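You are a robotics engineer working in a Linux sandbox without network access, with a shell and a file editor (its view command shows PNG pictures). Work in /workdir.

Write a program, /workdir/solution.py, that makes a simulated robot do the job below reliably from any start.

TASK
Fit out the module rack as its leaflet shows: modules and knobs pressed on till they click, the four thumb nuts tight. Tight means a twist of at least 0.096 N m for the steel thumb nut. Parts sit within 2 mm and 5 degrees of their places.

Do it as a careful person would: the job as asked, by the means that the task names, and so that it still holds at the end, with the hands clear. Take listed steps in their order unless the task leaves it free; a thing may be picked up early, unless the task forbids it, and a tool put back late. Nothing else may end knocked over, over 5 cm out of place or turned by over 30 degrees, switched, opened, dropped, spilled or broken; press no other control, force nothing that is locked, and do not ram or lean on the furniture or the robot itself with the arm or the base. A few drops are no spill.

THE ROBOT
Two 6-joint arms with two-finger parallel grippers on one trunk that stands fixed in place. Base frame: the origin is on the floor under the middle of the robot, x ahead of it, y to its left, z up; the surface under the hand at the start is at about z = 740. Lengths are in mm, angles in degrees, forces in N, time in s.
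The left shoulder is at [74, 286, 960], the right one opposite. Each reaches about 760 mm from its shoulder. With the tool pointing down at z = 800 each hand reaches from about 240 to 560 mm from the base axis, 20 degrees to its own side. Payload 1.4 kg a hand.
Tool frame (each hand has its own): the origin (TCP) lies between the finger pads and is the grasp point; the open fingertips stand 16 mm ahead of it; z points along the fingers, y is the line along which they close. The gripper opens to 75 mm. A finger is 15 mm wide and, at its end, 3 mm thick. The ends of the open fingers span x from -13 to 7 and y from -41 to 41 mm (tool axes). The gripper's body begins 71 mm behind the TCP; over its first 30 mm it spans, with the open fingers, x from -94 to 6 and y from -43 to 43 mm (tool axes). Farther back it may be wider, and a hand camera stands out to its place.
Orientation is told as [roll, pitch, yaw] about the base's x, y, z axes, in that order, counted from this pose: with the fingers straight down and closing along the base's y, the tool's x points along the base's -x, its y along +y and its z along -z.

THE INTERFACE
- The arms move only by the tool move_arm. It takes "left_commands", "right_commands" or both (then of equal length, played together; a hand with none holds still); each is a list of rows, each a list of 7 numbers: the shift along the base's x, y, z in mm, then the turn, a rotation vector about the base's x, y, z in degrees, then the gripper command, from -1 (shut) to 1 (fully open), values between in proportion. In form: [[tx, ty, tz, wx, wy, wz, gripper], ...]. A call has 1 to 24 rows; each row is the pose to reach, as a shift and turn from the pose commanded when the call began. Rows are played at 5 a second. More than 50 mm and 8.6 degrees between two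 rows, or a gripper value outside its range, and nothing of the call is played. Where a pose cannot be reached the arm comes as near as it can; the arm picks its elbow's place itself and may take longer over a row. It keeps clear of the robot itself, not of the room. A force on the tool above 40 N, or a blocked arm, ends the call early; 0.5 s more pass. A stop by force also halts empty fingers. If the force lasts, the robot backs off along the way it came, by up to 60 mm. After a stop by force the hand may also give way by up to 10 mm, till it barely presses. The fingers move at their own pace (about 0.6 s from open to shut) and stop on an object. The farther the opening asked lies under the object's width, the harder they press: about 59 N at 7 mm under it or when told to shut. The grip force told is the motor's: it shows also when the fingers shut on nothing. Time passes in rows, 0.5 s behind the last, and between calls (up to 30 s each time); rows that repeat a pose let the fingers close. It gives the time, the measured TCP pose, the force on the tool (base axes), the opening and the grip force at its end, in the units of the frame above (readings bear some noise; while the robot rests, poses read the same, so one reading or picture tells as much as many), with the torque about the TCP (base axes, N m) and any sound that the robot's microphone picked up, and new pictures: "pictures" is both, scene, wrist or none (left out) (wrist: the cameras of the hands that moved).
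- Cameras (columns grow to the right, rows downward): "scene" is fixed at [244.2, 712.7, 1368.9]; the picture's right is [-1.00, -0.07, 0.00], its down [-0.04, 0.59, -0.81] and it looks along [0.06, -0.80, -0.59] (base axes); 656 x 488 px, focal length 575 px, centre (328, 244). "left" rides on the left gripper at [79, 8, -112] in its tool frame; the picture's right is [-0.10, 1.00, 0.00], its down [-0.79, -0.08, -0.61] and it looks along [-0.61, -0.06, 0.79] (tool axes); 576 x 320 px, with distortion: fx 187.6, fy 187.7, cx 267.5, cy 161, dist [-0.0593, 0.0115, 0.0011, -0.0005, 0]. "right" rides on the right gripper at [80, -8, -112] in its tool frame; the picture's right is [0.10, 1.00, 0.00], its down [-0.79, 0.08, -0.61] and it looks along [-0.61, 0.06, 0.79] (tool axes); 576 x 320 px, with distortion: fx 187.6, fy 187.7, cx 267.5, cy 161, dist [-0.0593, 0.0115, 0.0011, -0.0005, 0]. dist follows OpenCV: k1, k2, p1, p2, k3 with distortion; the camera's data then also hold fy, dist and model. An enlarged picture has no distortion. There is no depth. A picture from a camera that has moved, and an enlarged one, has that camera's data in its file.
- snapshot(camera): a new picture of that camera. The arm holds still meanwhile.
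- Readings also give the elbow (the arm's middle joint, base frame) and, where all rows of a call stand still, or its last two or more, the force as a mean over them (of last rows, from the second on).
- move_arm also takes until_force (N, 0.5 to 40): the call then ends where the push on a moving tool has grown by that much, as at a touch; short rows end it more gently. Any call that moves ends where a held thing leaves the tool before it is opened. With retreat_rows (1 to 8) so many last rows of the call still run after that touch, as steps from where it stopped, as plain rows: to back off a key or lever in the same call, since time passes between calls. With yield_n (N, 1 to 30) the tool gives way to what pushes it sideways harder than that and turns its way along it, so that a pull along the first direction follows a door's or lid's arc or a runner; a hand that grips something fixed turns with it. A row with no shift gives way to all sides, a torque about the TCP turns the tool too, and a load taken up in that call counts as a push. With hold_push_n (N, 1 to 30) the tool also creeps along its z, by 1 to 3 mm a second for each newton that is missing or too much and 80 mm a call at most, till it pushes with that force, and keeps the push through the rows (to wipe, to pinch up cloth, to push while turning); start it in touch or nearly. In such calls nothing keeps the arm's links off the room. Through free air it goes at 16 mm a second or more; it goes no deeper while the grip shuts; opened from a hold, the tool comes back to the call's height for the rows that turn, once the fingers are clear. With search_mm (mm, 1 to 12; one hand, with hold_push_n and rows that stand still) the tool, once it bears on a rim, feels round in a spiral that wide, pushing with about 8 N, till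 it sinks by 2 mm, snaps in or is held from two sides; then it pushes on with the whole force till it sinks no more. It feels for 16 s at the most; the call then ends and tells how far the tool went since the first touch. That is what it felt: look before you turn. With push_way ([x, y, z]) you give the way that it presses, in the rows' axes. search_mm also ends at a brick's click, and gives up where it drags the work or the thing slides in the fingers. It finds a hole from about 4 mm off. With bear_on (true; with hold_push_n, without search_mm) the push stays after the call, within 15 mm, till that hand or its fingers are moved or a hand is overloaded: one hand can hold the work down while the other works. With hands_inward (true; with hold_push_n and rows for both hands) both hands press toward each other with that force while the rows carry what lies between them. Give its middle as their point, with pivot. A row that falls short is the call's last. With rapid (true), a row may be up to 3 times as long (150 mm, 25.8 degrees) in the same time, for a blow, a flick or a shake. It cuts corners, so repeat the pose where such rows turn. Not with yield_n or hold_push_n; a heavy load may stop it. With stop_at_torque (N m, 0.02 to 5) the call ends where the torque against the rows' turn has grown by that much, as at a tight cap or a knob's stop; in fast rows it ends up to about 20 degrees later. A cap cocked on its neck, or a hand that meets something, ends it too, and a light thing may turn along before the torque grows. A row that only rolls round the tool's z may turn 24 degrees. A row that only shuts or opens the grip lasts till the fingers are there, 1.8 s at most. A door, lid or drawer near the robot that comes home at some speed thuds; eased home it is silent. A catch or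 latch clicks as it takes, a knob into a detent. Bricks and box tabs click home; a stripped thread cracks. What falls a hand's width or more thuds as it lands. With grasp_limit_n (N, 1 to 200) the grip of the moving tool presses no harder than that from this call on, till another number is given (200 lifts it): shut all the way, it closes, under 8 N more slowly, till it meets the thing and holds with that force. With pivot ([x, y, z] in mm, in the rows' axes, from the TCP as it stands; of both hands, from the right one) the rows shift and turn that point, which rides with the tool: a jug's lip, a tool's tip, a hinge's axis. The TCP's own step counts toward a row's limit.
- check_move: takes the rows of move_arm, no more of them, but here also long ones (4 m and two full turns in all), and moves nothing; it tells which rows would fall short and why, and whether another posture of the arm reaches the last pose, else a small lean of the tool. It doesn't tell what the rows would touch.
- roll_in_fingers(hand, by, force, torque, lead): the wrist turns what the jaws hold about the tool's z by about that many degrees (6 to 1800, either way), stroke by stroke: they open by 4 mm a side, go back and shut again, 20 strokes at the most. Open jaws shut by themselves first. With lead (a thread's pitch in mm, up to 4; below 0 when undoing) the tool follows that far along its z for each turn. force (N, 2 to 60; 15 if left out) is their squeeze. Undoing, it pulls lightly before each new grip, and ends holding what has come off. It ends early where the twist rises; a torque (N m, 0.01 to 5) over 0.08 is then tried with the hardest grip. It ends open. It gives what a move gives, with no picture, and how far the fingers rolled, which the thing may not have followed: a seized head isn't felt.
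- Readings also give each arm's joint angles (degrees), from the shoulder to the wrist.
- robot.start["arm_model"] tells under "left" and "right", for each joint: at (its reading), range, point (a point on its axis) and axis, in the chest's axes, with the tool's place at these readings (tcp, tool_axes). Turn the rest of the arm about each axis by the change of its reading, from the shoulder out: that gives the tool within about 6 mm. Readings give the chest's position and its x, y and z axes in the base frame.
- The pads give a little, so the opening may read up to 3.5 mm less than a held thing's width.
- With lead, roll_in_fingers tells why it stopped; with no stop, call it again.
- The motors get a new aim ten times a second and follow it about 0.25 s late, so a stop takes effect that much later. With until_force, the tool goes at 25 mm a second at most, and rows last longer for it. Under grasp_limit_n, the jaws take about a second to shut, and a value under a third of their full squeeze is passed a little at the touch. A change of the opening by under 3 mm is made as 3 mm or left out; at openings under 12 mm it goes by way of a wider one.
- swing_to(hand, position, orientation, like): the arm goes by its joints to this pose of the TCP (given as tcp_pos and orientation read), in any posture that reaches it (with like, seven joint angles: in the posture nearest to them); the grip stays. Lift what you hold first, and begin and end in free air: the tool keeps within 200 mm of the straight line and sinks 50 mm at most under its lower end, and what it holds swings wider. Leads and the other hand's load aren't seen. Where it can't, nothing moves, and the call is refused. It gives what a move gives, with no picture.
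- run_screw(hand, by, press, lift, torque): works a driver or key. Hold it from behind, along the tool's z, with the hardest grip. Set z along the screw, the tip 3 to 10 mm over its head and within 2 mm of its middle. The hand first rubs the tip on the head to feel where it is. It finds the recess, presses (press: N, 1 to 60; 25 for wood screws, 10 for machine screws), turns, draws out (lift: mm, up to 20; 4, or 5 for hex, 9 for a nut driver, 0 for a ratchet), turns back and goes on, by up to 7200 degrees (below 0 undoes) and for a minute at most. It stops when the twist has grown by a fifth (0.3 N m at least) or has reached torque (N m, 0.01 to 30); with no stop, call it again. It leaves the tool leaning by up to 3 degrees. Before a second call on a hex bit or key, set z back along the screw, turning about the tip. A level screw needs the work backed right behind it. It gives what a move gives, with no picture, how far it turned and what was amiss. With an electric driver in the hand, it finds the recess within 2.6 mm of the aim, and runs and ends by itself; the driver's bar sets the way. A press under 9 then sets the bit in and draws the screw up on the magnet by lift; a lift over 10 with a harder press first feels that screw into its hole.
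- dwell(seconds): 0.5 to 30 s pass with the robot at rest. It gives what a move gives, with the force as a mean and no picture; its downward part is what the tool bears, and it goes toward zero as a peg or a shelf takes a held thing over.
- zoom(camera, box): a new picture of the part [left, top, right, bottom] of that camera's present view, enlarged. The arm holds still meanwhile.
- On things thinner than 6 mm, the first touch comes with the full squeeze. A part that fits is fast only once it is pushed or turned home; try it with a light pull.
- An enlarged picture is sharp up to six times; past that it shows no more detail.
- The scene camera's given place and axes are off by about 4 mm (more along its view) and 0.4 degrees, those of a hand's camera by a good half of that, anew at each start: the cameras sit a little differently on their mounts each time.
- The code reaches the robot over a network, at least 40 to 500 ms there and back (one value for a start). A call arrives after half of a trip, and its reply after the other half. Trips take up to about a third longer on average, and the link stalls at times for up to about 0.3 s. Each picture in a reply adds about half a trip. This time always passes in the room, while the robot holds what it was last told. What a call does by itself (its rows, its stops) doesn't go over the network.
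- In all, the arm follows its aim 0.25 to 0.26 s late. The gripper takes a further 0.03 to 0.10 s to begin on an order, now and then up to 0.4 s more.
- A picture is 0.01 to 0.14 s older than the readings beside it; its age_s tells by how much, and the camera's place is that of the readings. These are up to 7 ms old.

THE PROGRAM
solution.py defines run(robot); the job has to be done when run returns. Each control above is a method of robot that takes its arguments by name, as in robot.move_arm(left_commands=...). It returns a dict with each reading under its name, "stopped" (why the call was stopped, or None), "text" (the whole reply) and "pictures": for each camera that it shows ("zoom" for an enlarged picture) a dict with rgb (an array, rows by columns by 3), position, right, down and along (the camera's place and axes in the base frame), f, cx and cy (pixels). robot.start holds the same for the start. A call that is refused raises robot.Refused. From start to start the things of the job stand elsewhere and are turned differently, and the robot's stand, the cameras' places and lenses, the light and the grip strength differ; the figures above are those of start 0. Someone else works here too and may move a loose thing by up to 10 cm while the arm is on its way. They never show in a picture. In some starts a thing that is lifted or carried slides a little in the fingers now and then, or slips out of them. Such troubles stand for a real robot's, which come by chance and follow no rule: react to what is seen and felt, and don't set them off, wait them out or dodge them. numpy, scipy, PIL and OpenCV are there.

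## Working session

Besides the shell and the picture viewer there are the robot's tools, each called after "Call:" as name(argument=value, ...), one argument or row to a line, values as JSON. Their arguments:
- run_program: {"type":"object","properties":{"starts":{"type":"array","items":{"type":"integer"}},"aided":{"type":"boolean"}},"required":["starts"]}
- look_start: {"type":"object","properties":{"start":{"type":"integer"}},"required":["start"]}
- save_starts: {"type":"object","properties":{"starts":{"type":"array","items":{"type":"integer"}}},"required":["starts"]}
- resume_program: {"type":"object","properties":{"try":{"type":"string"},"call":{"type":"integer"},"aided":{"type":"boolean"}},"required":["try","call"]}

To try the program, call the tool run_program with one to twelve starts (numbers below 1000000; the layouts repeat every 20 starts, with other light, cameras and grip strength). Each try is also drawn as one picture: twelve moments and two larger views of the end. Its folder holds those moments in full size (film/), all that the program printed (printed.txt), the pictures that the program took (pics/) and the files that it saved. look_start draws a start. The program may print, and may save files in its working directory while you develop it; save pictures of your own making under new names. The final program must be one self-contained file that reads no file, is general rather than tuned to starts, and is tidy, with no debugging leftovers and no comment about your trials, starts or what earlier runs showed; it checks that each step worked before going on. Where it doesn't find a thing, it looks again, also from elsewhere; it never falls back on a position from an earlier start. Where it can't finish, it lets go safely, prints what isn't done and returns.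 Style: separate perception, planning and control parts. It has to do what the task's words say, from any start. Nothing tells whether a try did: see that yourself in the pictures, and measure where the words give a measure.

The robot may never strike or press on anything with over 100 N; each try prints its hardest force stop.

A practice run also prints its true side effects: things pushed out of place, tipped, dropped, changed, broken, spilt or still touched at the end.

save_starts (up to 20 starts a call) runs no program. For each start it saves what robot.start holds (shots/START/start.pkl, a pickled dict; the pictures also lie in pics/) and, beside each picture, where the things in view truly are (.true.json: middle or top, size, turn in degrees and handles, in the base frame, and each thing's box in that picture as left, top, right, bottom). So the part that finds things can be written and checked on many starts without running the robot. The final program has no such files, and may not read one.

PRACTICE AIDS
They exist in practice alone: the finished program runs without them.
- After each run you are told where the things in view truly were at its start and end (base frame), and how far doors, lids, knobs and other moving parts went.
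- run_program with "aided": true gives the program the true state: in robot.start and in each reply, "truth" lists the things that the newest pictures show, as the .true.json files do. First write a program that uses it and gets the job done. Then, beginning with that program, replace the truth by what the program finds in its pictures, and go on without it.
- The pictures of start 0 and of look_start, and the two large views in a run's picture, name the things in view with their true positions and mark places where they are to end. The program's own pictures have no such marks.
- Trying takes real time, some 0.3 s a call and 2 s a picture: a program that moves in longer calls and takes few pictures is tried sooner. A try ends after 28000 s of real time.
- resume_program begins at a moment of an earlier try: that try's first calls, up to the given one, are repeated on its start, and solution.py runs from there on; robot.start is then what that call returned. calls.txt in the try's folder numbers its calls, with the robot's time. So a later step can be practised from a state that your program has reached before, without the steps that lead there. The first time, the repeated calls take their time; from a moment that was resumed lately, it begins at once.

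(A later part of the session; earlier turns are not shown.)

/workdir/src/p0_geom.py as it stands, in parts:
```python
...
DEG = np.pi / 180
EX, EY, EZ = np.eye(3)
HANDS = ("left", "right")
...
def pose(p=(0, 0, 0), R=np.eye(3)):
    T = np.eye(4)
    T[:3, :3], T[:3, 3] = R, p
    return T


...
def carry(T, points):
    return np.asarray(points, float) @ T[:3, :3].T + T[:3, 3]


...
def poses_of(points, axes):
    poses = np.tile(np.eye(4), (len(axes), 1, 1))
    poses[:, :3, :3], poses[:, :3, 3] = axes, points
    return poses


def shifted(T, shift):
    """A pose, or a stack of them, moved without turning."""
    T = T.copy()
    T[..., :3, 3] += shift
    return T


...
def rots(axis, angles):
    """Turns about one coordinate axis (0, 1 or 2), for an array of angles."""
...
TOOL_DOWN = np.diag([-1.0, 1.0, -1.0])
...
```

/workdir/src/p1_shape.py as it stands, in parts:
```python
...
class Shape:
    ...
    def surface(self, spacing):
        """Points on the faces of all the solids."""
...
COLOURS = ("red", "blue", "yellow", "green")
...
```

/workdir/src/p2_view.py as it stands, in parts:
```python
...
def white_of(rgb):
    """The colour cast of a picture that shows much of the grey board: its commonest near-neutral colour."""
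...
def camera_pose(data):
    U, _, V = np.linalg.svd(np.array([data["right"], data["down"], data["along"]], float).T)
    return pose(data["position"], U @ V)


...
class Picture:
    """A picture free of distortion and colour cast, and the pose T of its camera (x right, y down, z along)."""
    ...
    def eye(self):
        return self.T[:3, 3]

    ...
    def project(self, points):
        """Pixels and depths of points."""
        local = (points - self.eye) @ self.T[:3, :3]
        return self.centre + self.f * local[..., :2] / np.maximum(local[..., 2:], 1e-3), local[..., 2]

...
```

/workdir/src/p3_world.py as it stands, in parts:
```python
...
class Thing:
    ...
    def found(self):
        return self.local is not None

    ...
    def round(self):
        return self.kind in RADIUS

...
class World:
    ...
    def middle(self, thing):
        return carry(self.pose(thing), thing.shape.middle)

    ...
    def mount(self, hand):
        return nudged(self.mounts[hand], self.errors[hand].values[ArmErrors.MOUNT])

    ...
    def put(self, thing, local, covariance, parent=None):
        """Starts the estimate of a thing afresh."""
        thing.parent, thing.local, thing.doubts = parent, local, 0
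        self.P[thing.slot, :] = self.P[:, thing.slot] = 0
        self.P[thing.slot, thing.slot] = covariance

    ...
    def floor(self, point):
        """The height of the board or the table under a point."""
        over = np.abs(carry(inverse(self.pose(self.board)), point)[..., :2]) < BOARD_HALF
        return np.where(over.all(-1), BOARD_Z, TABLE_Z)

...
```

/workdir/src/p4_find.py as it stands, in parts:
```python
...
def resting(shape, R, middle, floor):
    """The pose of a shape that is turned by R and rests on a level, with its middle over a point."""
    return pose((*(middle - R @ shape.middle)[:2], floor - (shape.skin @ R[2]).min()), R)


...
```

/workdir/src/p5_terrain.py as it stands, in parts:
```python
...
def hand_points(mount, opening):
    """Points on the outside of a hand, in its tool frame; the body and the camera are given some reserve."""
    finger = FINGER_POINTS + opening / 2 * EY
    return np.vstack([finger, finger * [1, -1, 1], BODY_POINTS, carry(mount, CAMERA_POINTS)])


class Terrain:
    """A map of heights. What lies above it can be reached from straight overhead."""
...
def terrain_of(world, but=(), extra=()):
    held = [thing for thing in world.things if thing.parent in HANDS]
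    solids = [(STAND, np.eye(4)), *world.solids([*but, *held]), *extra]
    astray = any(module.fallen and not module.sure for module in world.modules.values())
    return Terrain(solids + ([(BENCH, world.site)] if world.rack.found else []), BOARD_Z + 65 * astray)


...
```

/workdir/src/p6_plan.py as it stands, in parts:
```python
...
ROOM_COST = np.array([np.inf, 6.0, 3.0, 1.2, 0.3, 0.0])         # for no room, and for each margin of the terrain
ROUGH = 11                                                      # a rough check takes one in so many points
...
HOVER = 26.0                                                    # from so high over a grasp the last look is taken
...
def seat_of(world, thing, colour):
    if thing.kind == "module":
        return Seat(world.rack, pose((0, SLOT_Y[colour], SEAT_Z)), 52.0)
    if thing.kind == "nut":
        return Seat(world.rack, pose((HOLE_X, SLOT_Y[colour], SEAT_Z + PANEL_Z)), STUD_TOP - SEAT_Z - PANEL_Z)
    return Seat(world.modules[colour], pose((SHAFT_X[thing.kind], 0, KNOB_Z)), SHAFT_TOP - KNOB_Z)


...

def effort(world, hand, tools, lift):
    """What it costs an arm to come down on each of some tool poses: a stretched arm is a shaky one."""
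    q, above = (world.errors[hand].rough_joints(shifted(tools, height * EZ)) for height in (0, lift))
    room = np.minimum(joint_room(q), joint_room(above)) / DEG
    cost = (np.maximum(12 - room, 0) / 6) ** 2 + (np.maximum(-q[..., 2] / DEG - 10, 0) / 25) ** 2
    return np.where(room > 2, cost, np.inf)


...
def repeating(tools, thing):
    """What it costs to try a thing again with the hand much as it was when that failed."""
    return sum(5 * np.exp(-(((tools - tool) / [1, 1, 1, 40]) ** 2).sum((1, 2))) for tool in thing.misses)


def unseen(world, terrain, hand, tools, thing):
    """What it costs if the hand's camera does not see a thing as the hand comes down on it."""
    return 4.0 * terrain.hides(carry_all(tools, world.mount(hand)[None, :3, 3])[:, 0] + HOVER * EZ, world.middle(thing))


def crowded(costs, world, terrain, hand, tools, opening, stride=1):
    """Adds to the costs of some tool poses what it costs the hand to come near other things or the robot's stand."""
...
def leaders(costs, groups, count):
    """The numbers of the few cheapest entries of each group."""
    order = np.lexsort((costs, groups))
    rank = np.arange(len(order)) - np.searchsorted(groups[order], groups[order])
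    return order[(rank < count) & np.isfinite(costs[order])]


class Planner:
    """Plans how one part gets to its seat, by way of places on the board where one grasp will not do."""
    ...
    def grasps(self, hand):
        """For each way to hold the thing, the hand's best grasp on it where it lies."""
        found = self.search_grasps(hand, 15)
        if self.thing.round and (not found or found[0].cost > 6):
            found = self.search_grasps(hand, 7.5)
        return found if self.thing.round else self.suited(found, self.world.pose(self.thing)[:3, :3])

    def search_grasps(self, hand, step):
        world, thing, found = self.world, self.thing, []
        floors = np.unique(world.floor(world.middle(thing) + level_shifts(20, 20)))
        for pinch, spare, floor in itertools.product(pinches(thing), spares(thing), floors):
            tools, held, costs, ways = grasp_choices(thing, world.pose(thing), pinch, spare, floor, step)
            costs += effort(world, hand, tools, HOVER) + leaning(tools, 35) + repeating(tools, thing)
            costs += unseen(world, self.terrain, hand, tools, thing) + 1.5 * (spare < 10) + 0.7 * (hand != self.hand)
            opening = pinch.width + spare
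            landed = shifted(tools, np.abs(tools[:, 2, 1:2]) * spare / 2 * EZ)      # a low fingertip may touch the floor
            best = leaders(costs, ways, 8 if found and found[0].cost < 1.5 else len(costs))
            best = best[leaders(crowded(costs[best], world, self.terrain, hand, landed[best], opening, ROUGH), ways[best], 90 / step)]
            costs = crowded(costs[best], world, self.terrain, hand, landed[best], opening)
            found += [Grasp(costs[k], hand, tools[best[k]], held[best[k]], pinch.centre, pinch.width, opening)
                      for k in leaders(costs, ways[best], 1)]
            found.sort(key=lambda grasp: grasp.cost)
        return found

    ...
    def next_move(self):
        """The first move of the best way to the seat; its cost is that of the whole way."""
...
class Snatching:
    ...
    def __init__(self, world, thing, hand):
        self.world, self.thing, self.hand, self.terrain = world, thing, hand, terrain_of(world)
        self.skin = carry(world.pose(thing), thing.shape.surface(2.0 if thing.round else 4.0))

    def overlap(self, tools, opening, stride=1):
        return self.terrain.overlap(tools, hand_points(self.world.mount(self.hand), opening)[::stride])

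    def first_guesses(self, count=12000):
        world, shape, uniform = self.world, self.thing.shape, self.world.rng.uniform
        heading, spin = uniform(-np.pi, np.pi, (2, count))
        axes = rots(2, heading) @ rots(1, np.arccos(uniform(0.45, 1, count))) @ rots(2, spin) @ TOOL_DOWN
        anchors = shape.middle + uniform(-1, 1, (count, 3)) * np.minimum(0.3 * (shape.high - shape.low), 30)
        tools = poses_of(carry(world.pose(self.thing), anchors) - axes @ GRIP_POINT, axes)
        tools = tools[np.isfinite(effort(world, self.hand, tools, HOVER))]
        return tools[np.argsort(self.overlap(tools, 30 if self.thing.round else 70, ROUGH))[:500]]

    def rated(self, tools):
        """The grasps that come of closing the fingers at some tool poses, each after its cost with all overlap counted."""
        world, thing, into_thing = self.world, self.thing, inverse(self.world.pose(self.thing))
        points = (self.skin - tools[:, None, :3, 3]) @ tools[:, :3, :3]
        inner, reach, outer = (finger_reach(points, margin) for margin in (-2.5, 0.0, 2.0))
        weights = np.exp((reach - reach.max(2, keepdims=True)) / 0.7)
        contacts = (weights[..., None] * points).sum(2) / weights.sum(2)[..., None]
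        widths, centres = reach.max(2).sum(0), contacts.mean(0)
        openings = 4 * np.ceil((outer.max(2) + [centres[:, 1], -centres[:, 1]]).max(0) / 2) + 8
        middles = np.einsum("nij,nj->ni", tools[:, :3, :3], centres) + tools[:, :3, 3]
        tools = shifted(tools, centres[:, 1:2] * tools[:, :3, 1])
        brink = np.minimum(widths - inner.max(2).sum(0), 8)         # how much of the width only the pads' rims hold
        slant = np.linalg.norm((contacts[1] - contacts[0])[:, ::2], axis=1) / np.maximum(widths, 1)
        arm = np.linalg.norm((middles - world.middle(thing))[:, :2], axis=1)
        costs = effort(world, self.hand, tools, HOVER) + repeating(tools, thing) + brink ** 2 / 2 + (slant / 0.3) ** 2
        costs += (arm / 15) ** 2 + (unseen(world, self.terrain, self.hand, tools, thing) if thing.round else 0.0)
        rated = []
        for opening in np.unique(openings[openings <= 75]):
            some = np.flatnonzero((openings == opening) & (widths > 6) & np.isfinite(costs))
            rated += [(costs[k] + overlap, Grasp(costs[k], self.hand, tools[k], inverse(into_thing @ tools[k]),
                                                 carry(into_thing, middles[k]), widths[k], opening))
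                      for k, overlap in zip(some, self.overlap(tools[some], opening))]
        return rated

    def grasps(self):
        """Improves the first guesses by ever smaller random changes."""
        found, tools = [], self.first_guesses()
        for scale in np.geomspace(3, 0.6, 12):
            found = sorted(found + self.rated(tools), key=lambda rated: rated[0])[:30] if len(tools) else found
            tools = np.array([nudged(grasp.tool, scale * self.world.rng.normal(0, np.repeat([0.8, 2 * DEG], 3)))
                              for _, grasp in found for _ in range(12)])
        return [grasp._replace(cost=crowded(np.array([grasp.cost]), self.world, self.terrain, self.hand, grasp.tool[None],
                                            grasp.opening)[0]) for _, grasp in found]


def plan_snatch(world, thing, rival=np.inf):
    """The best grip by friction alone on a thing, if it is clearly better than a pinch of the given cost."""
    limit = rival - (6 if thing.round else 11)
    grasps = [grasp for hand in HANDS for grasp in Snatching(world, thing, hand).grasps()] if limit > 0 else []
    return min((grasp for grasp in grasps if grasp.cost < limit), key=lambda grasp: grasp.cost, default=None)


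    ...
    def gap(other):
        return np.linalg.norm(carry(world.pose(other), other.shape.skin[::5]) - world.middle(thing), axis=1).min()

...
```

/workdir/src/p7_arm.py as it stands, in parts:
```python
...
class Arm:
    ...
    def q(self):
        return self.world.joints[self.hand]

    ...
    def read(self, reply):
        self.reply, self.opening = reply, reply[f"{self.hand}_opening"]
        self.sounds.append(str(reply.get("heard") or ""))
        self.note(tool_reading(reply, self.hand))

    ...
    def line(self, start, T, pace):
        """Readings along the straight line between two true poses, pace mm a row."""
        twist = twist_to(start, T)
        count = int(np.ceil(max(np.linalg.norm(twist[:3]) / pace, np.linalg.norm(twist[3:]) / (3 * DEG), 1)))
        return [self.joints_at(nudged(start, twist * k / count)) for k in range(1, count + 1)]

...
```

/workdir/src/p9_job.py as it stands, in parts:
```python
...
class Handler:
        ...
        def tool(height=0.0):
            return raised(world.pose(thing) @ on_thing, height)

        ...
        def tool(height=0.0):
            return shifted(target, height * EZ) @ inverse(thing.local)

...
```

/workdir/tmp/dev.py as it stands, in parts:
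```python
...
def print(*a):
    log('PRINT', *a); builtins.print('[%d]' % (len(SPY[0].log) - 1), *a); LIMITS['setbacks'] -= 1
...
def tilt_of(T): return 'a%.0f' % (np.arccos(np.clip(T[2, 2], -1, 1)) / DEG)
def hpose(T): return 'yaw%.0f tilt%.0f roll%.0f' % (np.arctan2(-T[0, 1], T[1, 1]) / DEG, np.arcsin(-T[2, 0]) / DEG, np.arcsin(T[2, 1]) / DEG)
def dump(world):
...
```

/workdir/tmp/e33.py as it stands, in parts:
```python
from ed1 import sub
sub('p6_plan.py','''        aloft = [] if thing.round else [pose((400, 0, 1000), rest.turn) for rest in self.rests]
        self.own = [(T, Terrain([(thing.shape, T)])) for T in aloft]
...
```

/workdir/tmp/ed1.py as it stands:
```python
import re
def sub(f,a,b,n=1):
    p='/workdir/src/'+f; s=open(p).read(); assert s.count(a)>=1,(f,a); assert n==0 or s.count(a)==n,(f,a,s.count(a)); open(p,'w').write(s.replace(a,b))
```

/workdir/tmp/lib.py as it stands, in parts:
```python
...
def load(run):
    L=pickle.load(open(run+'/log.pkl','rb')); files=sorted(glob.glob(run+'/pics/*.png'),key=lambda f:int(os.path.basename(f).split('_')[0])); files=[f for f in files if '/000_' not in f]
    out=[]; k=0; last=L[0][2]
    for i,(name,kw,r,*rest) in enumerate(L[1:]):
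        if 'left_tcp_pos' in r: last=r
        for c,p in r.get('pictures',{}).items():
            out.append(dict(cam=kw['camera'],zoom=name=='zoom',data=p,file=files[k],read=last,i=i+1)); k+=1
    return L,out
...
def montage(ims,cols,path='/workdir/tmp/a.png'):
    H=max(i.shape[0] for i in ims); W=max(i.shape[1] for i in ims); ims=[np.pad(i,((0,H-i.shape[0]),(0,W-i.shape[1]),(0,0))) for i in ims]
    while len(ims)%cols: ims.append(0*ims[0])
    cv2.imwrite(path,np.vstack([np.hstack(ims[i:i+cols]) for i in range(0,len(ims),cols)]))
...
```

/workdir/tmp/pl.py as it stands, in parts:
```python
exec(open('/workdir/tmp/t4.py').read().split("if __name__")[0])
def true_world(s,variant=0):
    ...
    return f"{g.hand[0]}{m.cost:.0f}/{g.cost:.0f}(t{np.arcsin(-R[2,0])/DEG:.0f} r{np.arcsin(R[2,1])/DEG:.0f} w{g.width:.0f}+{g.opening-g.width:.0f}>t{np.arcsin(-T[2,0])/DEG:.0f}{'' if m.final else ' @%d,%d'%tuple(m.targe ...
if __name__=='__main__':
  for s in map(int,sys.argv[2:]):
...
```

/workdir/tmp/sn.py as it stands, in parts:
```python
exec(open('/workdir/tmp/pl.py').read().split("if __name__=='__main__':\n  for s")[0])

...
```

```bash
cd /workdir; sed -n 1,206p src/p1_shape.py | grep -n "RADIUS\|HEIGHT\|FINGER\|GRIP_POINT\|def \|BOARD" | cut -c1-170; sed -n '/def nut_shape/,/^$/p;/^FINGER = /,/^$/p' src/p1_shape.py
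```

```text
13:    def __init__(self):
18:    def block(self, bottom, top, material, edges="all", fillet=0.0):
33:    def box(self, x, y, z, material, edges="all", fillet=0.0):
37:    def cylinder(self, x, y, radius, z, material, edges=("top", "flank", "bottom")):
45:    def add(self, other, shift):
53:    def done(self, spacing=6.0):
64:    def surface(self, spacing):
66:        def steps(length):
82:    def hits(self, origin, rays):
98:    def edge_points(self, eye, spacing):
131:TABLE_Z, BOARD_Z = 740.0, 750.0
137:RADIUS = {"large": 10.6, "small": 7.75, "nut": 9.15}
138:HEIGHT = {"large": 17.3, "small": 17.3, "nut": 12.8}
139:BOARD_HALF = np.array([164.4, 319.3])
141:FINGER = np.array([[-90, 5.2, 4.35, 26.8, -65], [-54, 5.3, 2.3, 21.8, -45], [-34, 5.4, 0.5, 12.9, -25],
143:FINGERTIP_Z, FINGERTIP_HALF, GRIP_POINT = 16.0, 6.2, np.array([-1.0, 0.0, 11.0])       # in the tool frame
146:def module_shape(colour):
161:def rack_shape():
175:def knob_shape(size, colour):
176:    radius, height = RADIUS[size], HEIGHT[size]
183:def nut_shape():
184:    shape = Shape().cylinder(0, 0, RADIUS["nut"], (3.6, HEIGHT["nut"]), "steel")
186:    return shape.cylinder(0, 0, 2.5, (-0.03, HEIGHT["nut"] + 0.03), "any", ["top", "bottom"]).done()
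189:def board_shape():
190:    x, y = np.outer(BOARD_HALF, [-1, 1])
195:def finger_blocks(shape, opening, sides=(-1, 1), sections=slice(None)):
198:                for x0, x1, y0, y1, z in FINGER[sections]]
204:def hand_shape(opening):
FINGER = np.array([[-90, 5.2, 4.35, 26.8, -65], [-54, 5.3, 2.3, 21.8, -45], [-34, 5.4, 0.5, 12.9, -25],
                   [-21.4, 5.3, -0.25, 6.7, -8], [-13.5, 5.4, -0.3, 5, 4], [-6, 5.7, 0.2, 2.5, 15]])
FINGERTIP_Z, FINGERTIP_HALF, GRIP_POINT = 16.0, 6.2, np.array([-1.0, 0.0, 11.0])       # in the tool frame

def nut_shape():
    shape = Shape().cylinder(0, 0, RADIUS["nut"], (3.6, HEIGHT["nut"]), "steel")
    shape.cylinder(0, 0, 6.6, (0, 3.6), "steel", ["flank", "bottom"])
    return shape.cylinder(0, 0, 2.5, (-0.03, HEIGHT["nut"] + 0.03), "any", ["top", "bottom"]).done()
```

```bash
cd /workdir; export OPENBLAS_NUM_THREADS=1; cat > tmp/gap.py <<'E'
exec(open('/workdir/tmp/pl.py').read().split("if __name__")[0])
def world_with(s,mounted=True):
    w=true_world(s)
    for c in COLOURS:
        th=w.modules[c]
        if mounted: seat=seat_of(w,th,c); w.put(th,seat.local,np.eye(6),seat.base); th.fitted=True
    return w
def place(w,th,x,y,a,yaw):
    R=rots(2,yaw*DEG)@rots(0,a*DEG); p=carry(w.site,[x,y,0]); w.put(th,resting(th.shape,R,p,float(w.floor(p))),np.eye(6))
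def depth(w,th,g):
    pts=carry(g.held,th.shape.surface(1.0)); out=[]
    for s in (-1,1):
        r=s*pts[:,1]; k=np.exp((r-r.max())/0.3); out.append((pts*k[:,None]).sum(0)/k.sum())
    return np.array(out)
def hp(T): return 'yaw%.0f tilt%.0f roll%.0f' % (np.arctan2(-T[0, 1], T[1, 1]) / DEG, np.arcsin(-T[2, 0]) / DEG, np.arcsin(T[2, 1]) / DEG)
CASES=[(13,115.5,-36,90,89),(13,141.7,-26,180,0),(12,102.7,76.2,0,0),(12,117.5,75.7,90,0),(12,117.5,75.7,90,45),(12,117.5,75.7,90,90),(12,117.5,75.7,90,-45)]
if __name__=='__main__':
  for s,x,y,a,yaw in CASES:
    for mounted in (True,False):
        w=world_with(s,mounted); th=max(w.nuts,key=lambda n:w.middle(n)[0]); place(w,th,x,y,a,yaw)
        m=Planner(w,th,seat_of(w,th,'red'),'left').next_move(); g=plan_snatch(w,th)
        print(s,x,y,a,yaw,'mounted' if mounted else 'empty  ','pinch',m and '%.1f %s'%(m.grasp.cost,hp(m.grasp.tool)),'| snatch',g and '%.1f %s %s w%.0f'%(g.cost,g.hand,hp(g.tool),g.width),g and ((16-depth(w,th,g)[:,2]).round(1),depth(w,th,g)[:,0].round(1)),flush=True)
E
python3 tmp/gap.py
```

```text
Traceback (most recent call last):
  File "/workdir/tmp/gap.py", line 1, in <module>
    exec(open('/workdir/tmp/pl.py').read().split("if __name__")[0])
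    ~~~~^^^^^^^^^^^^^^^^^^^^^^^^^^^^^^^^^^^^^^^^^^^^^^^^^^^^^^^^^^^
  File "<string>", line 1
    exec(open('/workdir/tmp/t4.py').read().split("
                                                 ^
SyntaxError: unterminated string literal (detected at line 1)
```

```bash
cd /workdir; export OPENBLAS_NUM_THREADS=1; sed -i '1s/.*/exec(open("\/workdir\/tmp\/pl.py").read().split("\\nif __name__")[0])/' tmp/gap.py; python3 tmp/gap.py
```

```text
13 115.5 -36 90 89 mounted pinch None | snatch 7.6 right yaw38 tilt36 roll29 w20 (array([-0.1, -0.4]), array([5.6, 4.7]))
13 115.5 -36 90 89 empty   pinch None | snatch 15.8 right yaw-5 tilt23 roll26 w18 (array([4.7, 3.8]), array([9.8, 8.1]))
13 141.7 -26 180 0 mounted pinch None | snatch None None
13 141.7 -26 180 0 empty   pinch None | snatch None None
12 102.7 76.2 0 0 mounted pinch 12.2 yaw-0 tilt25 roll-15 | snatch 4.9 left yaw-13 tilt29 roll-19 w20 (array([9. , 7.4]), array([4.5, 5.5]))
12 102.7 76.2 0 0 empty   pinch 12.2 yaw-0 tilt25 roll-15 | snatch 4.0 left yaw-15 tilt29 roll-18 w20 (array([8.3, 6.3]), array([5.1, 6.3]))
12 117.5 75.7 90 0 mounted pinch None | snatch 3.6 left yaw-12 tilt33 roll-18 w15 (array([ 3.5, -5. ]), array([5.4, 5.6]))
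12 117.5 75.7 90 0 empty   pinch None | snatch 4.5 left yaw-8 tilt28 roll-16 w15 (array([ 3.2, -5.9]), array([2.2, 2.7]))
12 117.5 75.7 90 45 mounted pinch 17.0 yaw-61 tilt47 roll-14 | snatch 2.7 left yaw-13 tilt31 roll-24 w20 (array([2.8, 2.5]), array([5.2, 4.9]))
12 117.5 75.7 90 45 empty   pinch None | snatch 4.4 left yaw-7 tilt27 roll-19 w20 (array([3.2, 2.5]), array([3.1, 2.3]))
12 117.5 75.7 90 90 mounted pinch 8.5 yaw-16 tilt29 roll-14 | snatch 3.0 left yaw-12 tilt32 roll-19 w19 (array([5.5, 3.8]), array([7.4, 4.5]))
12 117.5 75.7 90 90 empty   pinch 14.4 yaw-8 tilt27 roll-22 | snatch 4.1 left yaw-81 tilt53 roll5 w14 (array([-4.4,  4.6]), array([7.2, 8.4]))
12 117.5 75.7 90 -45 mounted pinch None | snatch 3.2 left yaw-12 tilt30 roll-26 w20 (array([0.8, 0.8]), array([0.5, 3.8]))
12 117.5 75.7 90 -45 empty   pinch None | snatch 4.1 left yaw-6 tilt26 roll-22 w20 (array([2.5, 2.7]), array([1.1, 3.5]))
```

```bash
cd /workdir; export OPENBLAS_NUM_THREADS=1; cat > tmp/gap2.py <<'E'
exec(open('/workdir/tmp/gap.py').read().split("\nif __name__")[0])
def scan(w,th,hand,n=400000):
    u=w.rng.uniform; terr=terrain_of(w,[th]); mid=w.middle(th); ax=w.pose(th)[:3,2]
    heading,spin=u(-np.pi,np.pi,(2,n)); axes=rots(2,heading)@rots(1,np.arccos(u(0.35,1,n)))@rots(2,spin)@TOOL_DOWN
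    al=np.abs(axes[:,:,1]@ax); axes=axes[(al<0.3)|(al>0.95)]
    pads=np.c_[u(-4,4,len(axes)),np.zeros(len(axes)),u(10,15,len(axes))]
    tools=poses_of(mid-np.einsum('nij,nj->ni',axes,pads),axes); e=effort(w,hand,tools,HOVER); ok=np.isfinite(e); tools,pads,e=tools[ok],pads[ok],e[ok]
    width=np.where(np.abs(tools[:,:3,1]@ax)>0.9,12.8,18.3)
    room=np.zeros(len(tools))
    for wd in (12.8,18.3): room[width==wd]=terr.room(tools[width==wd],hand_points(w.mount(hand),wd+10))
    print('  ',hand,'reachable',len(tools),'free',(room>0).sum())
    sc=np.where(room>0,e+ROOM_COST[np.searchsorted((0,*Terrain.MARGINS),room)]+(np.maximum(4-(16-pads[:,2]),0))**2*0.6+(np.maximum(np.abs(pads[:,0])-2,0))**2*0.5+(np.minimum(np.abs(tools[:,:3,1]@ax),np.sqrt(1-(tools[:,:3,1]@ax)**2))/0.25)**2,np.inf)
    for k in np.argsort(sc)[:3]:
        if np.isfinite(sc[k]): print('      %.1f e%.1f room %.1f'%(sc[k],e[k],room[k]),hp(tools[k]),'depth %.1f x %.1f w%.0f'%(16-pads[k,2],pads[k,0],width[k]))
for s,x,y,a,yaw in CASES:
    w=world_with(s); th=max(w.nuts,key=lambda n:w.middle(n)[0]); place(w,th,x,y,a,yaw); print(s,x,y,a,yaw)
    for hand in HANDS: scan(w,th,hand)
E
python3 tmp/gap2.py; sed -n 128,172p src/p1_shape.py; sed -n '/^JOINT_LOW/,/^$/p;/^def joint_room/,/^$/p;/^def joints_for/,/^$/p;/^def arm_base/,/^$/p' src/p0_geom.py
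```

```text
13 115.5 -36 90 89
   left reachable 10261 free 0
   right reachable 11846 free 0
13 141.7 -26 180 0
   left reachable 6491 free 0
   right reachable 7052 free 0
12 102.7 76.2 0 0
   left reachable 14667 free 5
      9.4 e3.2 room 2.5 yaw-5 tilt27 roll-9 depth 2.5 x 3.6 w18
      9.7 e2.0 room 4.5 yaw1 tilt27 roll-13 depth 1.2 x 3.4 w18
      9.7 e3.1 room 2.5 yaw8 tilt24 roll-14 depth 2.2 x 3.3 w18
   right reachable 7934 free 0
12 117.5 75.7 90 0
   left reachable 22204 free 4
      10.1 e4.8 room 2.5 yaw-7 tilt27 roll-15 depth 2.8 x 2.2 w13
      10.3 e2.5 room 2.5 yaw-13 tilt31 roll-11 depth 2.2 x 3.8 w13
      11.3 e5.0 room 2.5 yaw-15 tilt30 roll-10 depth 2.5 x 2.9 w13
   right reachable 14103 free 0
12 117.5 75.7 90 45
   left reachable 12671 free 4
      9.2 e2.4 room 2.5 yaw-50 tilt43 roll-22 depth 1.6 x 2.7 w18
      9.3 e2.7 room 4.5 yaw-59 tilt48 roll-16 depth 1.3 x 2.2 w18
      10.7 e3.2 room 2.5 yaw-28 tilt32 roll-23 depth 2.2 x 3.7 w18
   right reachable 16687 free 0
12 117.5 75.7 90 90
   left reachable 12889 free 20
      5.2 e2.4 room 4.5 yaw-5 tilt27 roll-20 depth 2.4 x 2.2 w18
      7.0 e2.9 room 2.5 yaw-11 tilt30 roll-14 depth 4.2 x 3.1 w18
      7.1 e2.3 room 2.5 yaw-14 tilt29 roll-21 depth 2.7 x 2.0 w18
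   right reachable 8768 free 0
12 117.5 75.7 90 -45
   left reachable 22720 free 0
   right reachable 8206 free 0
        return np.vstack(points), np.vstack(tangents), np.vstack(steps)


TABLE_Z, BOARD_Z = 740.0, 750.0
COLOURS = ("red", "blue", "yellow", "green")
SLOT_Y = dict(zip(COLOURS, (63.0, 21.0, -21.0, -63.0)))
SEAT_Z, STUD_TOP = 12.7, 74.0                                      # in the rack, above the board
PANEL_Z, SHAFT_TOP, HOLE_X, HANDLE_X = 53.0, 66.5, -60.0, 7.0      # in a module, from the middle of its underside
KNOB_Z, SHAFT_X = 54.8, {"large": -26.0, "small": 46.0}
RADIUS = {"large": 10.6, "small": 7.75, "nut": 9.15}
HEIGHT = {"large": 17.3, "small": 17.3, "nut": 12.8}
BOARD_HALF = np.array([164.4, 319.3])
# Cross-sections of a finger from its root to its tip: x0, x1, y0, y1 (outward from the pad) and z.
FINGER = np.array([[-90, 5.2, 4.35, 26.8, -65], [-54, 5.3, 2.3, 21.8, -45], [-34, 5.4, 0.5, 12.9, -25],
                   [-21.4, 5.3, -0.25, 6.7, -8], [-13.5, 5.4, -0.3, 5, 4], [-6, 5.7, 0.2, 2.5, 15]])
FINGERTIP_Z, FINGERTIP_HALF, GRIP_POINT = 16.0, 6.2, np.array([-1.0, 0.0, 11.0])       # in the tool frame


def module_shape(colour):
    shape = Shape().box((-67.8, 67.8), (-20.1, 20.1), (50.1, PANEL_Z), colour)
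    shape.box((-49.75, 49.75), (-18.6, 18.6), (6.1, 50.1), colour)
    for k in (-1, 1):
        shape.block((*sorted((21 * k, 48 * k)), -16.8, 16.8, 0), (*sorted((19 * k, 49.75 * k)), -18.6, 18.6, 6.1), colour)
    shape.box((HANDLE_X - 3.9, HANDLE_X + 3.9), (-12.9, 12.9), (PANEL_Z, 72.9), "steel", fillet=1.5)
    print_z = (PANEL_Z - 0.1, PANEL_Z + 0.03)
    shape.cylinder(HOLE_X, 0, 3.35, print_z, "any", ["top"])
    for x, dial in ((SHAFT_X["large"], 15.45), (SHAFT_X["small"], 13.45)):
        shape.cylinder(x, 0, dial, print_z, "dark", ["top"])
        shape.cylinder(x, 0, 4.6, (PANEL_Z, KNOB_Z), "steel", ["top"])
        shape.cylinder(x, 0, 3.0, (KNOB_Z, 65.3), "steel", ["top", "flank"])
    return shape.done()


def rack_shape():
    shape = Shape().box((-50.9, 50.9), (-84, 84), (0, 10), "grey", "none")
    for k in (-1, 1):
        shape.box((-70.9, 70.9), (84 * k, 98 * k), (4.8, 65.4), "brown", fillet=2)
        shape.box((50.9 * k, 68.8 * k), (-84, 84), (0, 62), "grey")
    for y in (-42, 0, 42):
        shape.box((-50.9, 50.9), (y - 1.5, y + 1.5), (0, 58), "grey", "top")
    for colour, y in SLOT_Y.items():
        shape.cylinder(HOLE_X, y, 2.2, (62, STUD_TOP), "steel", ["top", "flank"])
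        shape.box((-69.2, -68.8), (y - 16.1, y + 16.1), (44, 58), colour, "front")
        shape.box((-18, 18), (y - 11.8, y + 11.8), (10, 16.8), "green", "top")
    return shape.done()
JOINT_LOW = np.array([-140, -84, -66, -86, -84, -115]) * DEG
JOINT_HIGH = np.array([140, 114, 82, 86.5, 84, 115]) * DEG

def arm_base(hand):
    return np.array([60.0, 300.0 * SIDE[hand], 0.0])

def joints_for(hand, T):
    """Joint angles for one tool pose or a stack of them; NaN where the arm is too short."""
    R = T[..., :3, :3]
    centre = T[..., :3, 3] - R @ TCP_FROM_WRIST - arm_base(hand)
    q0 = np.arctan2(centre[..., 1], centre[..., 0])
    M = rots(2, -q0) @ R @ TOOL_ON_WRIST.T
    pitch = np.arctan2(-M[..., 2, 0], M[..., 0, 0])
    pitch = np.where(pitch < -np.pi / 2, pitch + 2 * np.pi, pitch)
    out = np.hypot(centre[..., 0], centre[..., 1]) - WRIST * np.cos(pitch) - SHOULDER_OUT
    up = centre[..., 2] + WRIST * np.sin(pitch) - SHOULDER_Z
    lower = np.hypot(FOREARM, FOREARM_RISE)
    cosine = (out ** 2 + up ** 2 - UPPER_ARM ** 2 - lower ** 2) / (2 * UPPER_ARM * lower)
    bend = np.arccos(np.where(np.abs(cosine) <= 1, cosine, np.nan))
    q1 = np.arctan2(out, up) - np.arctan2(lower * np.sin(bend), UPPER_ARM + lower * np.cos(bend))
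    q2 = bend + np.arctan2(FOREARM_RISE, FOREARM) - np.pi / 2
    return np.stack([q0, q1, q2, pitch - q1 - q2, np.arcsin(np.clip(M[..., 1, 0], -1, 1)),
                     np.arctan2(-M[..., 1, 2], M[..., 1, 1])], -1)

def joint_room(q):
    """How far the nearest joint is from its end; negative out of reach."""
    return np.nan_to_num(np.minimum(q - JOINT_LOW, JOINT_HIGH - q).min(-1), nan=-1.0)
```

```bash
cd /workdir; export OPENBLAS_NUM_THREADS=1; cat > tmp/gap3.py <<'E'
exec(open('/workdir/tmp/gap.py').read().split("\nif __name__")[0])
for s in map(int,sys.argv[2:]):
    w=true_world(s,int(sys.argv[1])); w0=w
    for c in COLOURS:
        th=w.modules[c]; seat=seat_of(w,th,c); w.put(th,seat.local,np.eye(6),seat.base); th.fitted=True
    for th in w.nuts+w.knobs:
        if not th.found: continue
        p=Planner(w,th,seat_of(w,th,th.colour or 'red'),'left'); gs=sorted(p.grasps('left')+p.grasps('right'),key=lambda g:g.cost)
        if gs and gs[0].cost<5: continue
        g=plan_snatch(w,th)
        print(s,th,w.middle(th).round(),(w.middle(th)-w.site[:3,3]).round()[:2],'a%.0f'%(np.arccos(w.pose(th)[2,2])/DEG),'pinch',gs and '%.1f %s'%(gs[0].cost,hp(gs[0].tool)),'| snatch',g and '%.1f %s %s w%.0f'%(g.cost,g.hand,hp(g.tool),g.width),*(((16-depth(w,th,g)[:,2]).round(1),depth(w,th,g)[:,0].round(1)) if g else ()),flush=True)
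E
python3 tmp/gap3.py 0 $(seq 0 9) > tmp/g1.txt & python3 tmp/gap3.py 0 $(seq 10 19) > tmp/g2.txt; wait; cat tmp/g1.txt tmp/g2.txt
```

```text
0 green small knob [170. 267. 748.] [-241.  297.] a90 pinch 15.1 yaw-5 tilt-17 roll23 | snatch 1.4 left yaw-2 tilt-28 roll-0 w16 [ 1.5 -1.2] [-2.6  2.5]
2 thumb nut [577.  18. 749.] [ 116. -102.] a90 pinch 7.3 yaw8 tilt27 roll15 | snatch 1.2 right yaw41 tilt48 roll15 w20 [4.1 3.3] [4.6 3.6]
7 blue large knob [638.  50. 751.] [127.  30.] a90 pinch [] | snatch 4.5 left yaw-38 tilt42 roll-22 w27 [2.4 2.5] [3.4 3.7]
12 thumb nut [614.  47. 756.] [103.  77.] a0 pinch 12.2 yaw-0 tilt25 roll-15 | snatch 4.7 left yaw-17 tilt28 roll-26 w20 [5.9 5.6] [4.6 4.8]
13 thumb nut [627. -15. 749.] [116. -35.] a90 pinch [] | snatch 6.3 right yaw37 tilt37 roll28 w20 [0.7 0.3] [6.  5.1]
14 thumb nut [643. -72. 746.] [ 132. -142.] a180 pinch 5.5 yaw15 tilt38 roll-0 | snatch 1.2 right yaw23 tilt52 roll1 w18 [0.9 1.2] [6.6 6.2]
15 thumb nut [592.  -7. 746.] [131. -27.] a180 pinch 10.9 yaw-83 tilt45 roll-0 | snatch 2.5 right yaw84 tilt54 roll-1 w18 [0.7 0.1] [3.9 4.7]
15 red large knob [560. -66. 758.] [ 99. -86.] a0 pinch 5.9 yaw-38 tilt-0 roll15 | snatch 1.6 right yaw-91 tilt-44 roll2 w21 [-3.2  0.7] [-4.6 -0.9]
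16 thumb nut [564. -33. 756.] [103.  -3.] a0 pinch 8.2 yaw-0 tilt19 roll7 | snatch 6.1 right yaw67 tilt42 roll30 w20 [8.  7.6] [4.7 5.2]
18 thumb nut [614. 132. 756.] [103.  62.] a0 pinch 10.1 yaw-8 tilt22 roll-7 | snatch 4.0 left yaw-22 tilt29 roll-27 w20 [4.7 4.7] [4.4 4.3]
19 thumb nut [557. -14. 756.] [96. 66.] a0 pinch 13.9 yaw-0 tilt14 roll15 | snatch 7.2 right yaw9 tilt20 roll17 w20 [1.4 3.7] [4.5 3.7]
```

```bash
cd /workdir; export OPENBLAS_NUM_THREADS=1; cat > tmp/cam.py <<'E'
exec(open('/workdir/tmp/lib.py').read())
ims=[]
for s in (13,4,0,12,2,7):
    st=pickle.load(open(f'/workdir/shots/{s}/start.pkl','rb')); d=st['pictures']['scene']; p=Picture(d,white_of(d['rgb']))
    for h in HANDS:
        C=camera_pose(st['pictures'][h]); px=p.project(C[:3,3][None])[0][0]
        if not (40<px[0]<616 and 40<px[1]<448): continue
        x0,y0=int(px[0])-32,int(px[1])-32; im=cv2.resize(np.clip(d['rgb'][y0:y0+64,x0:x0+64,::-1]*2.0,0,255).astype(np.uint8),None,fx=5,fy=5,interpolation=cv2.INTER_CUBIC)
        cs=np.array([(x,y,z) for x in(-14,14) for y in(-14,14) for z in(-25,3)],float); q=(p.project(carry(C,cs))[0]-[x0,y0]+.5)*5
        for i in range(8):
            for j in range(i):
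                if (cs[i]!=cs[j]).sum()==1: cv2.line(im,tuple(q[i].astype(int)),tuple(q[j].astype(int)),(0,255,0),1,cv2.LINE_AA)
        ims.append(im)
montage(ims[:8],4,'/workdir/tmp/m.png')
E
python3 tmp/cam.py; grep -h "fingers F" runs/032_start22[0145]/trace.txt | awk '{for(i=1;i<=NF;i++) if($i=="op") print $(i+1)}' | awk '$1>16.5&&$1<20' | sort -n | uniq -c | tr '\n' ' '
```

```text
      7 17.5       4 17.6       3 17.8       2 17.9 
```

View /workdir/tmp/m.png

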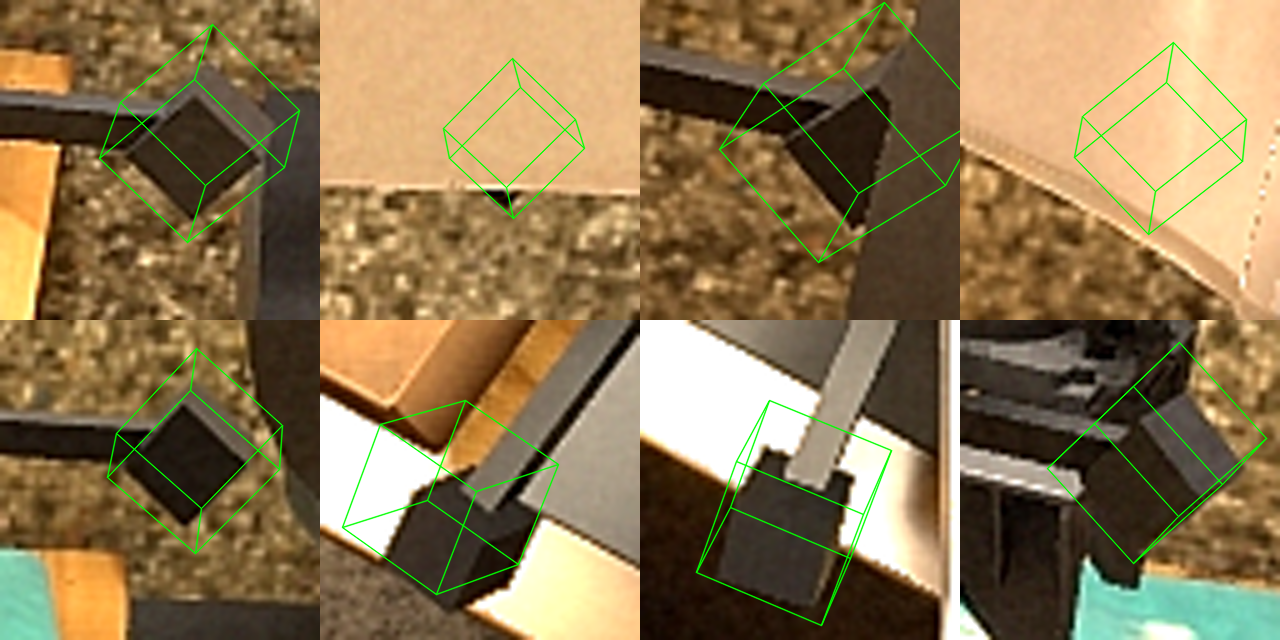

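```bash
cd /workdir; export OPENBLAS_NUM_THREADS=1; cp -r src src_bak5; cd tmp; python3 - <<'E'
from ed1 import sub
f='p6_plan.py'
sub(f,'''def effort(world, hand, tools, lift):''','''def landed(tools, spare):
    """How high tools stand till their fingers close by so much, if the lower fingertip has come down on the floor."""
    return shifted(tools, (np.abs(tools[..., 2, 1]) * spare / 2)[..., None] * EZ)


def effort(world, hand, tools, lift):''')
sub(f,'''            landed = shifted(tools, np.abs(tools[:, 2, 1:2]) * spare / 2 * EZ)      # a low fingertip may touch the floor
            best = leaders(costs, ways, 8 if found and found[0].cost < 1.5 else len(costs))
            best = best[leaders(crowded(costs[best], world, self.terrain, hand, landed[best], opening, ROUGH), ways[best], 90 / step)]
            costs = crowded(costs[best], world, self.terrain, hand, landed[best], opening)
''','''            best, stood = leaders(costs, ways, 8 if found and found[0].cost < 1.5 else len(costs)), landed(tools, spare)
            best = best[leaders(crowded(costs[best], world, self.terrain, hand, stood[best], opening, ROUGH), ways[best], 90 / step)]
            costs = crowded(costs[best], world, self.terrain, hand, stood[best], opening)
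''')
sub(f,'''thing.shape.surface(2.0 if thing.round else 4.0))''','''thing.shape.surface(1.5 if thing.round else 4.0))''')
sub(f,'''for margin in (-2.5, 0.0, 2.0))''','''for margin in (-3.5 if thing.round else -2.5, 0.0, 2.0))''')
sub(f,'''        costs = effort(world, self.hand, tools, HOVER) + repeating(tools, thing) + brink ** 2 / 2 + (slant / 0.3) ** 2
        costs += (arm / 15) ** 2 + (unseen(world, self.terrain, self.hand, tools, thing) if thing.round else 0.0)
''','''        costs = effort(world, self.hand, tools, HOVER) + repeating(tools, thing) + (slant / 0.3) ** 2 + (arm / 15) ** 2
        costs += 3 * brink + unseen(world, self.terrain, self.hand, tools, thing) if thing.round else brink ** 2 / 2
''')
sub(f,'''zip(some, self.overlap(tools[some], opening))]''','''zip(some, self.overlap(self.stood(tools[some], opening - widths[some]), opening))]''')
sub(f,'''    def first_guesses(self''','''    def stood(self, tools, spare):
        return landed(tools, spare) if self.thing.round else tools

    def first_guesses(self''')
sub(f,'''        return [grasp._replace(cost=crowded(np.array([grasp.cost]), self.world, self.terrain, self.hand, grasp.tool[None],
                                            grasp.opening)[0]) for _, grasp in found]''','''        return [grasp._replace(cost=crowded(np.array([grasp.cost]), self.world, self.terrain, self.hand,
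                                            self.stood(grasp.tool[None], grasp.opening - grasp.width), grasp.opening)[0])
                for _, grasp in found]''')
E
cd ..; python3 tmp/gap3.py 0 0 2 7 12 13 > tmp/g1.txt & python3 tmp/gap3.py 0 14 15 16 18 19 > tmp/g2.txt; wait; cat tmp/g1.txt tmp/g2.txt
```

```text
0 green small knob [170. 267. 748.] [-241.  297.] a90 pinch 15.1 yaw-5 tilt-17 roll23 | snatch 3.4 left yaw-5 tilt-26 roll3 w16 [2.6 2.6] [-0.1 -0.3]
2 thumb nut [577.  18. 749.] [ 116. -102.] a90 pinch 7.3 yaw8 tilt27 roll15 | snatch 1.3 right yaw41 tilt47 roll15 w20 [5.9 5.2] [3.1 2.1]
7 blue large knob [638.  50. 751.] [127.  30.] a90 pinch [] | snatch 5.3 left yaw-36 tilt39 roll-16 w27 [5.  5.1] [1.8 2. ]
12 thumb nut [614.  47. 756.] [103.  77.] a0 pinch 12.2 yaw-0 tilt25 roll-15 | snatch 6.0 left yaw-17 tilt28 roll-22 w20 [8.4 7.4] [3.2 3.8]
13 thumb nut [627. -15. 749.] [116. -35.] a90 pinch [] | snatch 9.7 right yaw36 tilt36 roll30 w20 [2.5 2.2] [3.6 2.9]
14 thumb nut [643. -72. 746.] [ 132. -142.] a180 pinch 5.5 yaw15 tilt38 roll-0 | snatch 1.2 right yaw26 tilt51 roll0 w18 [2.9 2.9] [3. 3.]
15 thumb nut [592.  -7. 746.] [131. -27.] a180 pinch 10.9 yaw-83 tilt45 roll-0 | snatch 4.5 right yaw83 tilt54 roll-0 w18 [4.3 4.2] [6.  6.1]
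15 red large knob [560. -66. 758.] [ 99. -86.] a0 pinch 5.9 yaw-38 tilt-0 roll15 | snatch 2.1 right yaw-89 tilt-42 roll0 w21 [0.8 0.8] [-2.9 -2.9]
16 thumb nut [564. -33. 756.] [103.  -3.] a0 pinch 8.2 yaw-0 tilt19 roll7 | snatch 7.1 right yaw2 tilt24 roll0 w18 [1.1 1.2] [3.2 3.1]
18 thumb nut [614. 132. 756.] [103.  62.] a0 pinch 10.1 yaw-8 tilt22 roll-7 | snatch 4.3 left yaw-26 tilt30 roll-25 w20 [6.6 6.2] [2.2 2.5]
19 thumb nut [557. -14. 756.] [96. 66.] a0 pinch 13.9 yaw-0 tilt14 roll15 | snatch 9.7 right yaw-1 tilt15 roll15 w20 [3.5 6.2] [2.5 1.7]
```

```bash
cd /workdir; python3 - <<'E'
import glob,re
for f in sorted(glob.glob('runs/028_*/trace.txt')+glob.glob('runs/032_*/trace.txt')):
    n=0; L=open(f).read().split('\n')
    for l in L:
        if '  see ' in l:
            n+=1; sc=re.findall(r' ([a-zA-Z]+)(\d\.\d\d)',l.split(']',2)[2])
            if sc and max(float(v) for _,v in sc)<0.3 and n>20: print(f[5:17],l[:130])
E
grep -h "PRINT Setback" runs/028_*/trace.txt runs/032_*/trace.txt | sed 's/^\[[0-9]*\] PRINT Setback: //; s/row [0-9]*//g; s/red\|blue\|green\|yellow\|left \|right //g' | cut -c1-110 | sort | uniq -c | sort -rn; grep -n -B14 -A4 "! .*stopped in row.*force" runs/028_start138/trace.txt | cut -d: -f2- | cut -c1-170 | head -40
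```

```text
028_start130 [213]     see l f686 cam [-0.  -0.1 -0.1 -0.   0.  -0. ] gm0.22
028_start130 [304]     see l f712 cam [-0. -0. -0. -0.  0. -0.] gm0.23
028_start138 [407]     see l f529 cam [-0.  -0.1  0.  -0.   0.   0. ] R0.04 rm0.03 bm0.06
028_start138 [409]     see l f739 cam [ 0.   0.4 -0.5 -0.  -0.  -0. ] R0.09 rm0.13
032_start220 [865]     see l f737 cam [ 0.6 -0.   0.1 -0.  -0.   0. ] gsk0.06
032_start221 [884]     see l f740 cam [ 0.   0.2 -0.1 -0.  -0.  -0. ] gsk0.28 held [0. 0. 0. 0. 0. 0.]
032_start233 [573]     see r f517 cam [ 0.1 -0.   0.  -0.  -0.   0. ] ym0.04 gm0.09 tn0.15
032_start233 [577]     see r f518 cam [ 0.1 -0.   0.  -0.  -0.   0. ] R0.04 ym0.01 gm0.04 tn0.22
     12 no hand can bring the thumb nut to its place.
     10 the  small knob is not as it was last seen.
      9 the thumb nut is not to be seen.
      8 the  module is not to be seen.
      7 the arm stopped: stopped in  (hand): the held thing the tool; the commanded pose is now the measu one.
      4 the thumb nut is not as it was last seen.
      3 the arm stopped:  (: the arm would meet the robot's body; short by 5.0 mm and 0.0 degrees).
      3 the  module is not as it was last seen.
      2 the arm stopped:  (: the arm would meet the robot's body; short by 7.0 mm and 0.0 degrees).
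      2 the arm does not reach that pose.
      1 the arm stopped: stopped in  (hand): the force on the tool passed its limit at 40 N (the readings are from aft
      1 the arm stopped:  (: the arm would meet the robot's body; short by 8.0 mm and 0.0 degrees).
      1 the arm stopped:  (: the arm would meet the robot's body; short by 4.0 mm and 1.0 degrees).
      1 the arm stopped:  (: the arm would meet the robot's body; short by 11.0 mm and 0.0 degrees).
      1 the  small knob has shifted in the fingers.
      1 the  large knob is not as it was last seen.
510-[403]    TIGHT True
511-[404]     see l f923 cam [0.2 0.2 1.  0.  0.1 0. ] R0.60 rm0.80 bm0.79 tn0.70 ysk0.68
512-[404]    height -0.10
513-[404] FIT nut red True 1000.20 cpu 5.93
514-[405]  PLAN thumb nut final cost 4.8/3.6 left w18/34 yaw-7 tilt19 roll-7 -> [-60.  21.  66.] a0 yaw59 tilt19 roll-0 cpu 0
515-[407]     see l f529 cam [-0.  -0.1  0.  -0.   0.   0. ] R0.04 rm0.03 bm0.06
516-[408]    go [ -5.2   1.6 -15.3   0.4   1.9   0.1]
517-[409]     see l f739 cam [ 0.   0.4 -0.5 -0.  -0.  -0. ] R0.09 rm0.13
518-[410]    go [-3.3  1.3 -1.3  0.1  0.8  0.1]
519-[411]    dip [ 1.7  1.1  1.3  0.1 -0.5  0.1] F[ 4.1 -0.8  0.9] Mz -0.01 op 34.8
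520-[412]    fingers F[-8.1  3.6  0.7] Mz 0.0 op 17.5 moved [-0.7  0.2 -0.5]
521-[413]     see l f740 cam [ 0.1  0.1  0.4  0.  -0.1 -0. ] R0.41 rm0.36 held [0. 0. 0. 0. 0. 0.]
522-[415]     see l f740 cam [-0. -0. -0. -0.  0. -0.] bm0.02 tn0.75 held [-0.  -0.1 -0.2  0.2  1.4 -0.1]
523-[415]  PICKED thumb nut [ 1.2 -0.1  0.4  0.2  1.7 -0.1] 1024.40
[416]     ! {'stopped': 'stopped in row 7 (left hand): the force on the tool passed its limit at 40 N (the readings are from after the stop); the commanded pose is now th
 the left arm stopped: stopped in row 7 (left hand): the force on the tool passed its limit at 40 N (the readings are from after the stop); the commanded pose is now the 
526-[418]     see l f740 cam [ 0.1  0.   0.1  0.  -0.  -0. ] R0.13 rm0.06 bm0.01 tn0.58 held [ 0.1  0.1  0.1 -0.3  0.6  0.1]
527-[418]  PLAN thumb nut via cost 4.8/3.6 left w18/34 yaw-7 tilt19 roll-7 -> [ 14. 163.  -0.] a0 yaw25 tilt21 roll-0 cpu 0
528-[420]     see l f353 cam [-0.2 -0.5  1.2  0.  -0.3  0.1] R0.76 B0.85 rm0.76 tn0.83 held [-0.   0.1 -0.2 -0.3  0.5  0.1]
```

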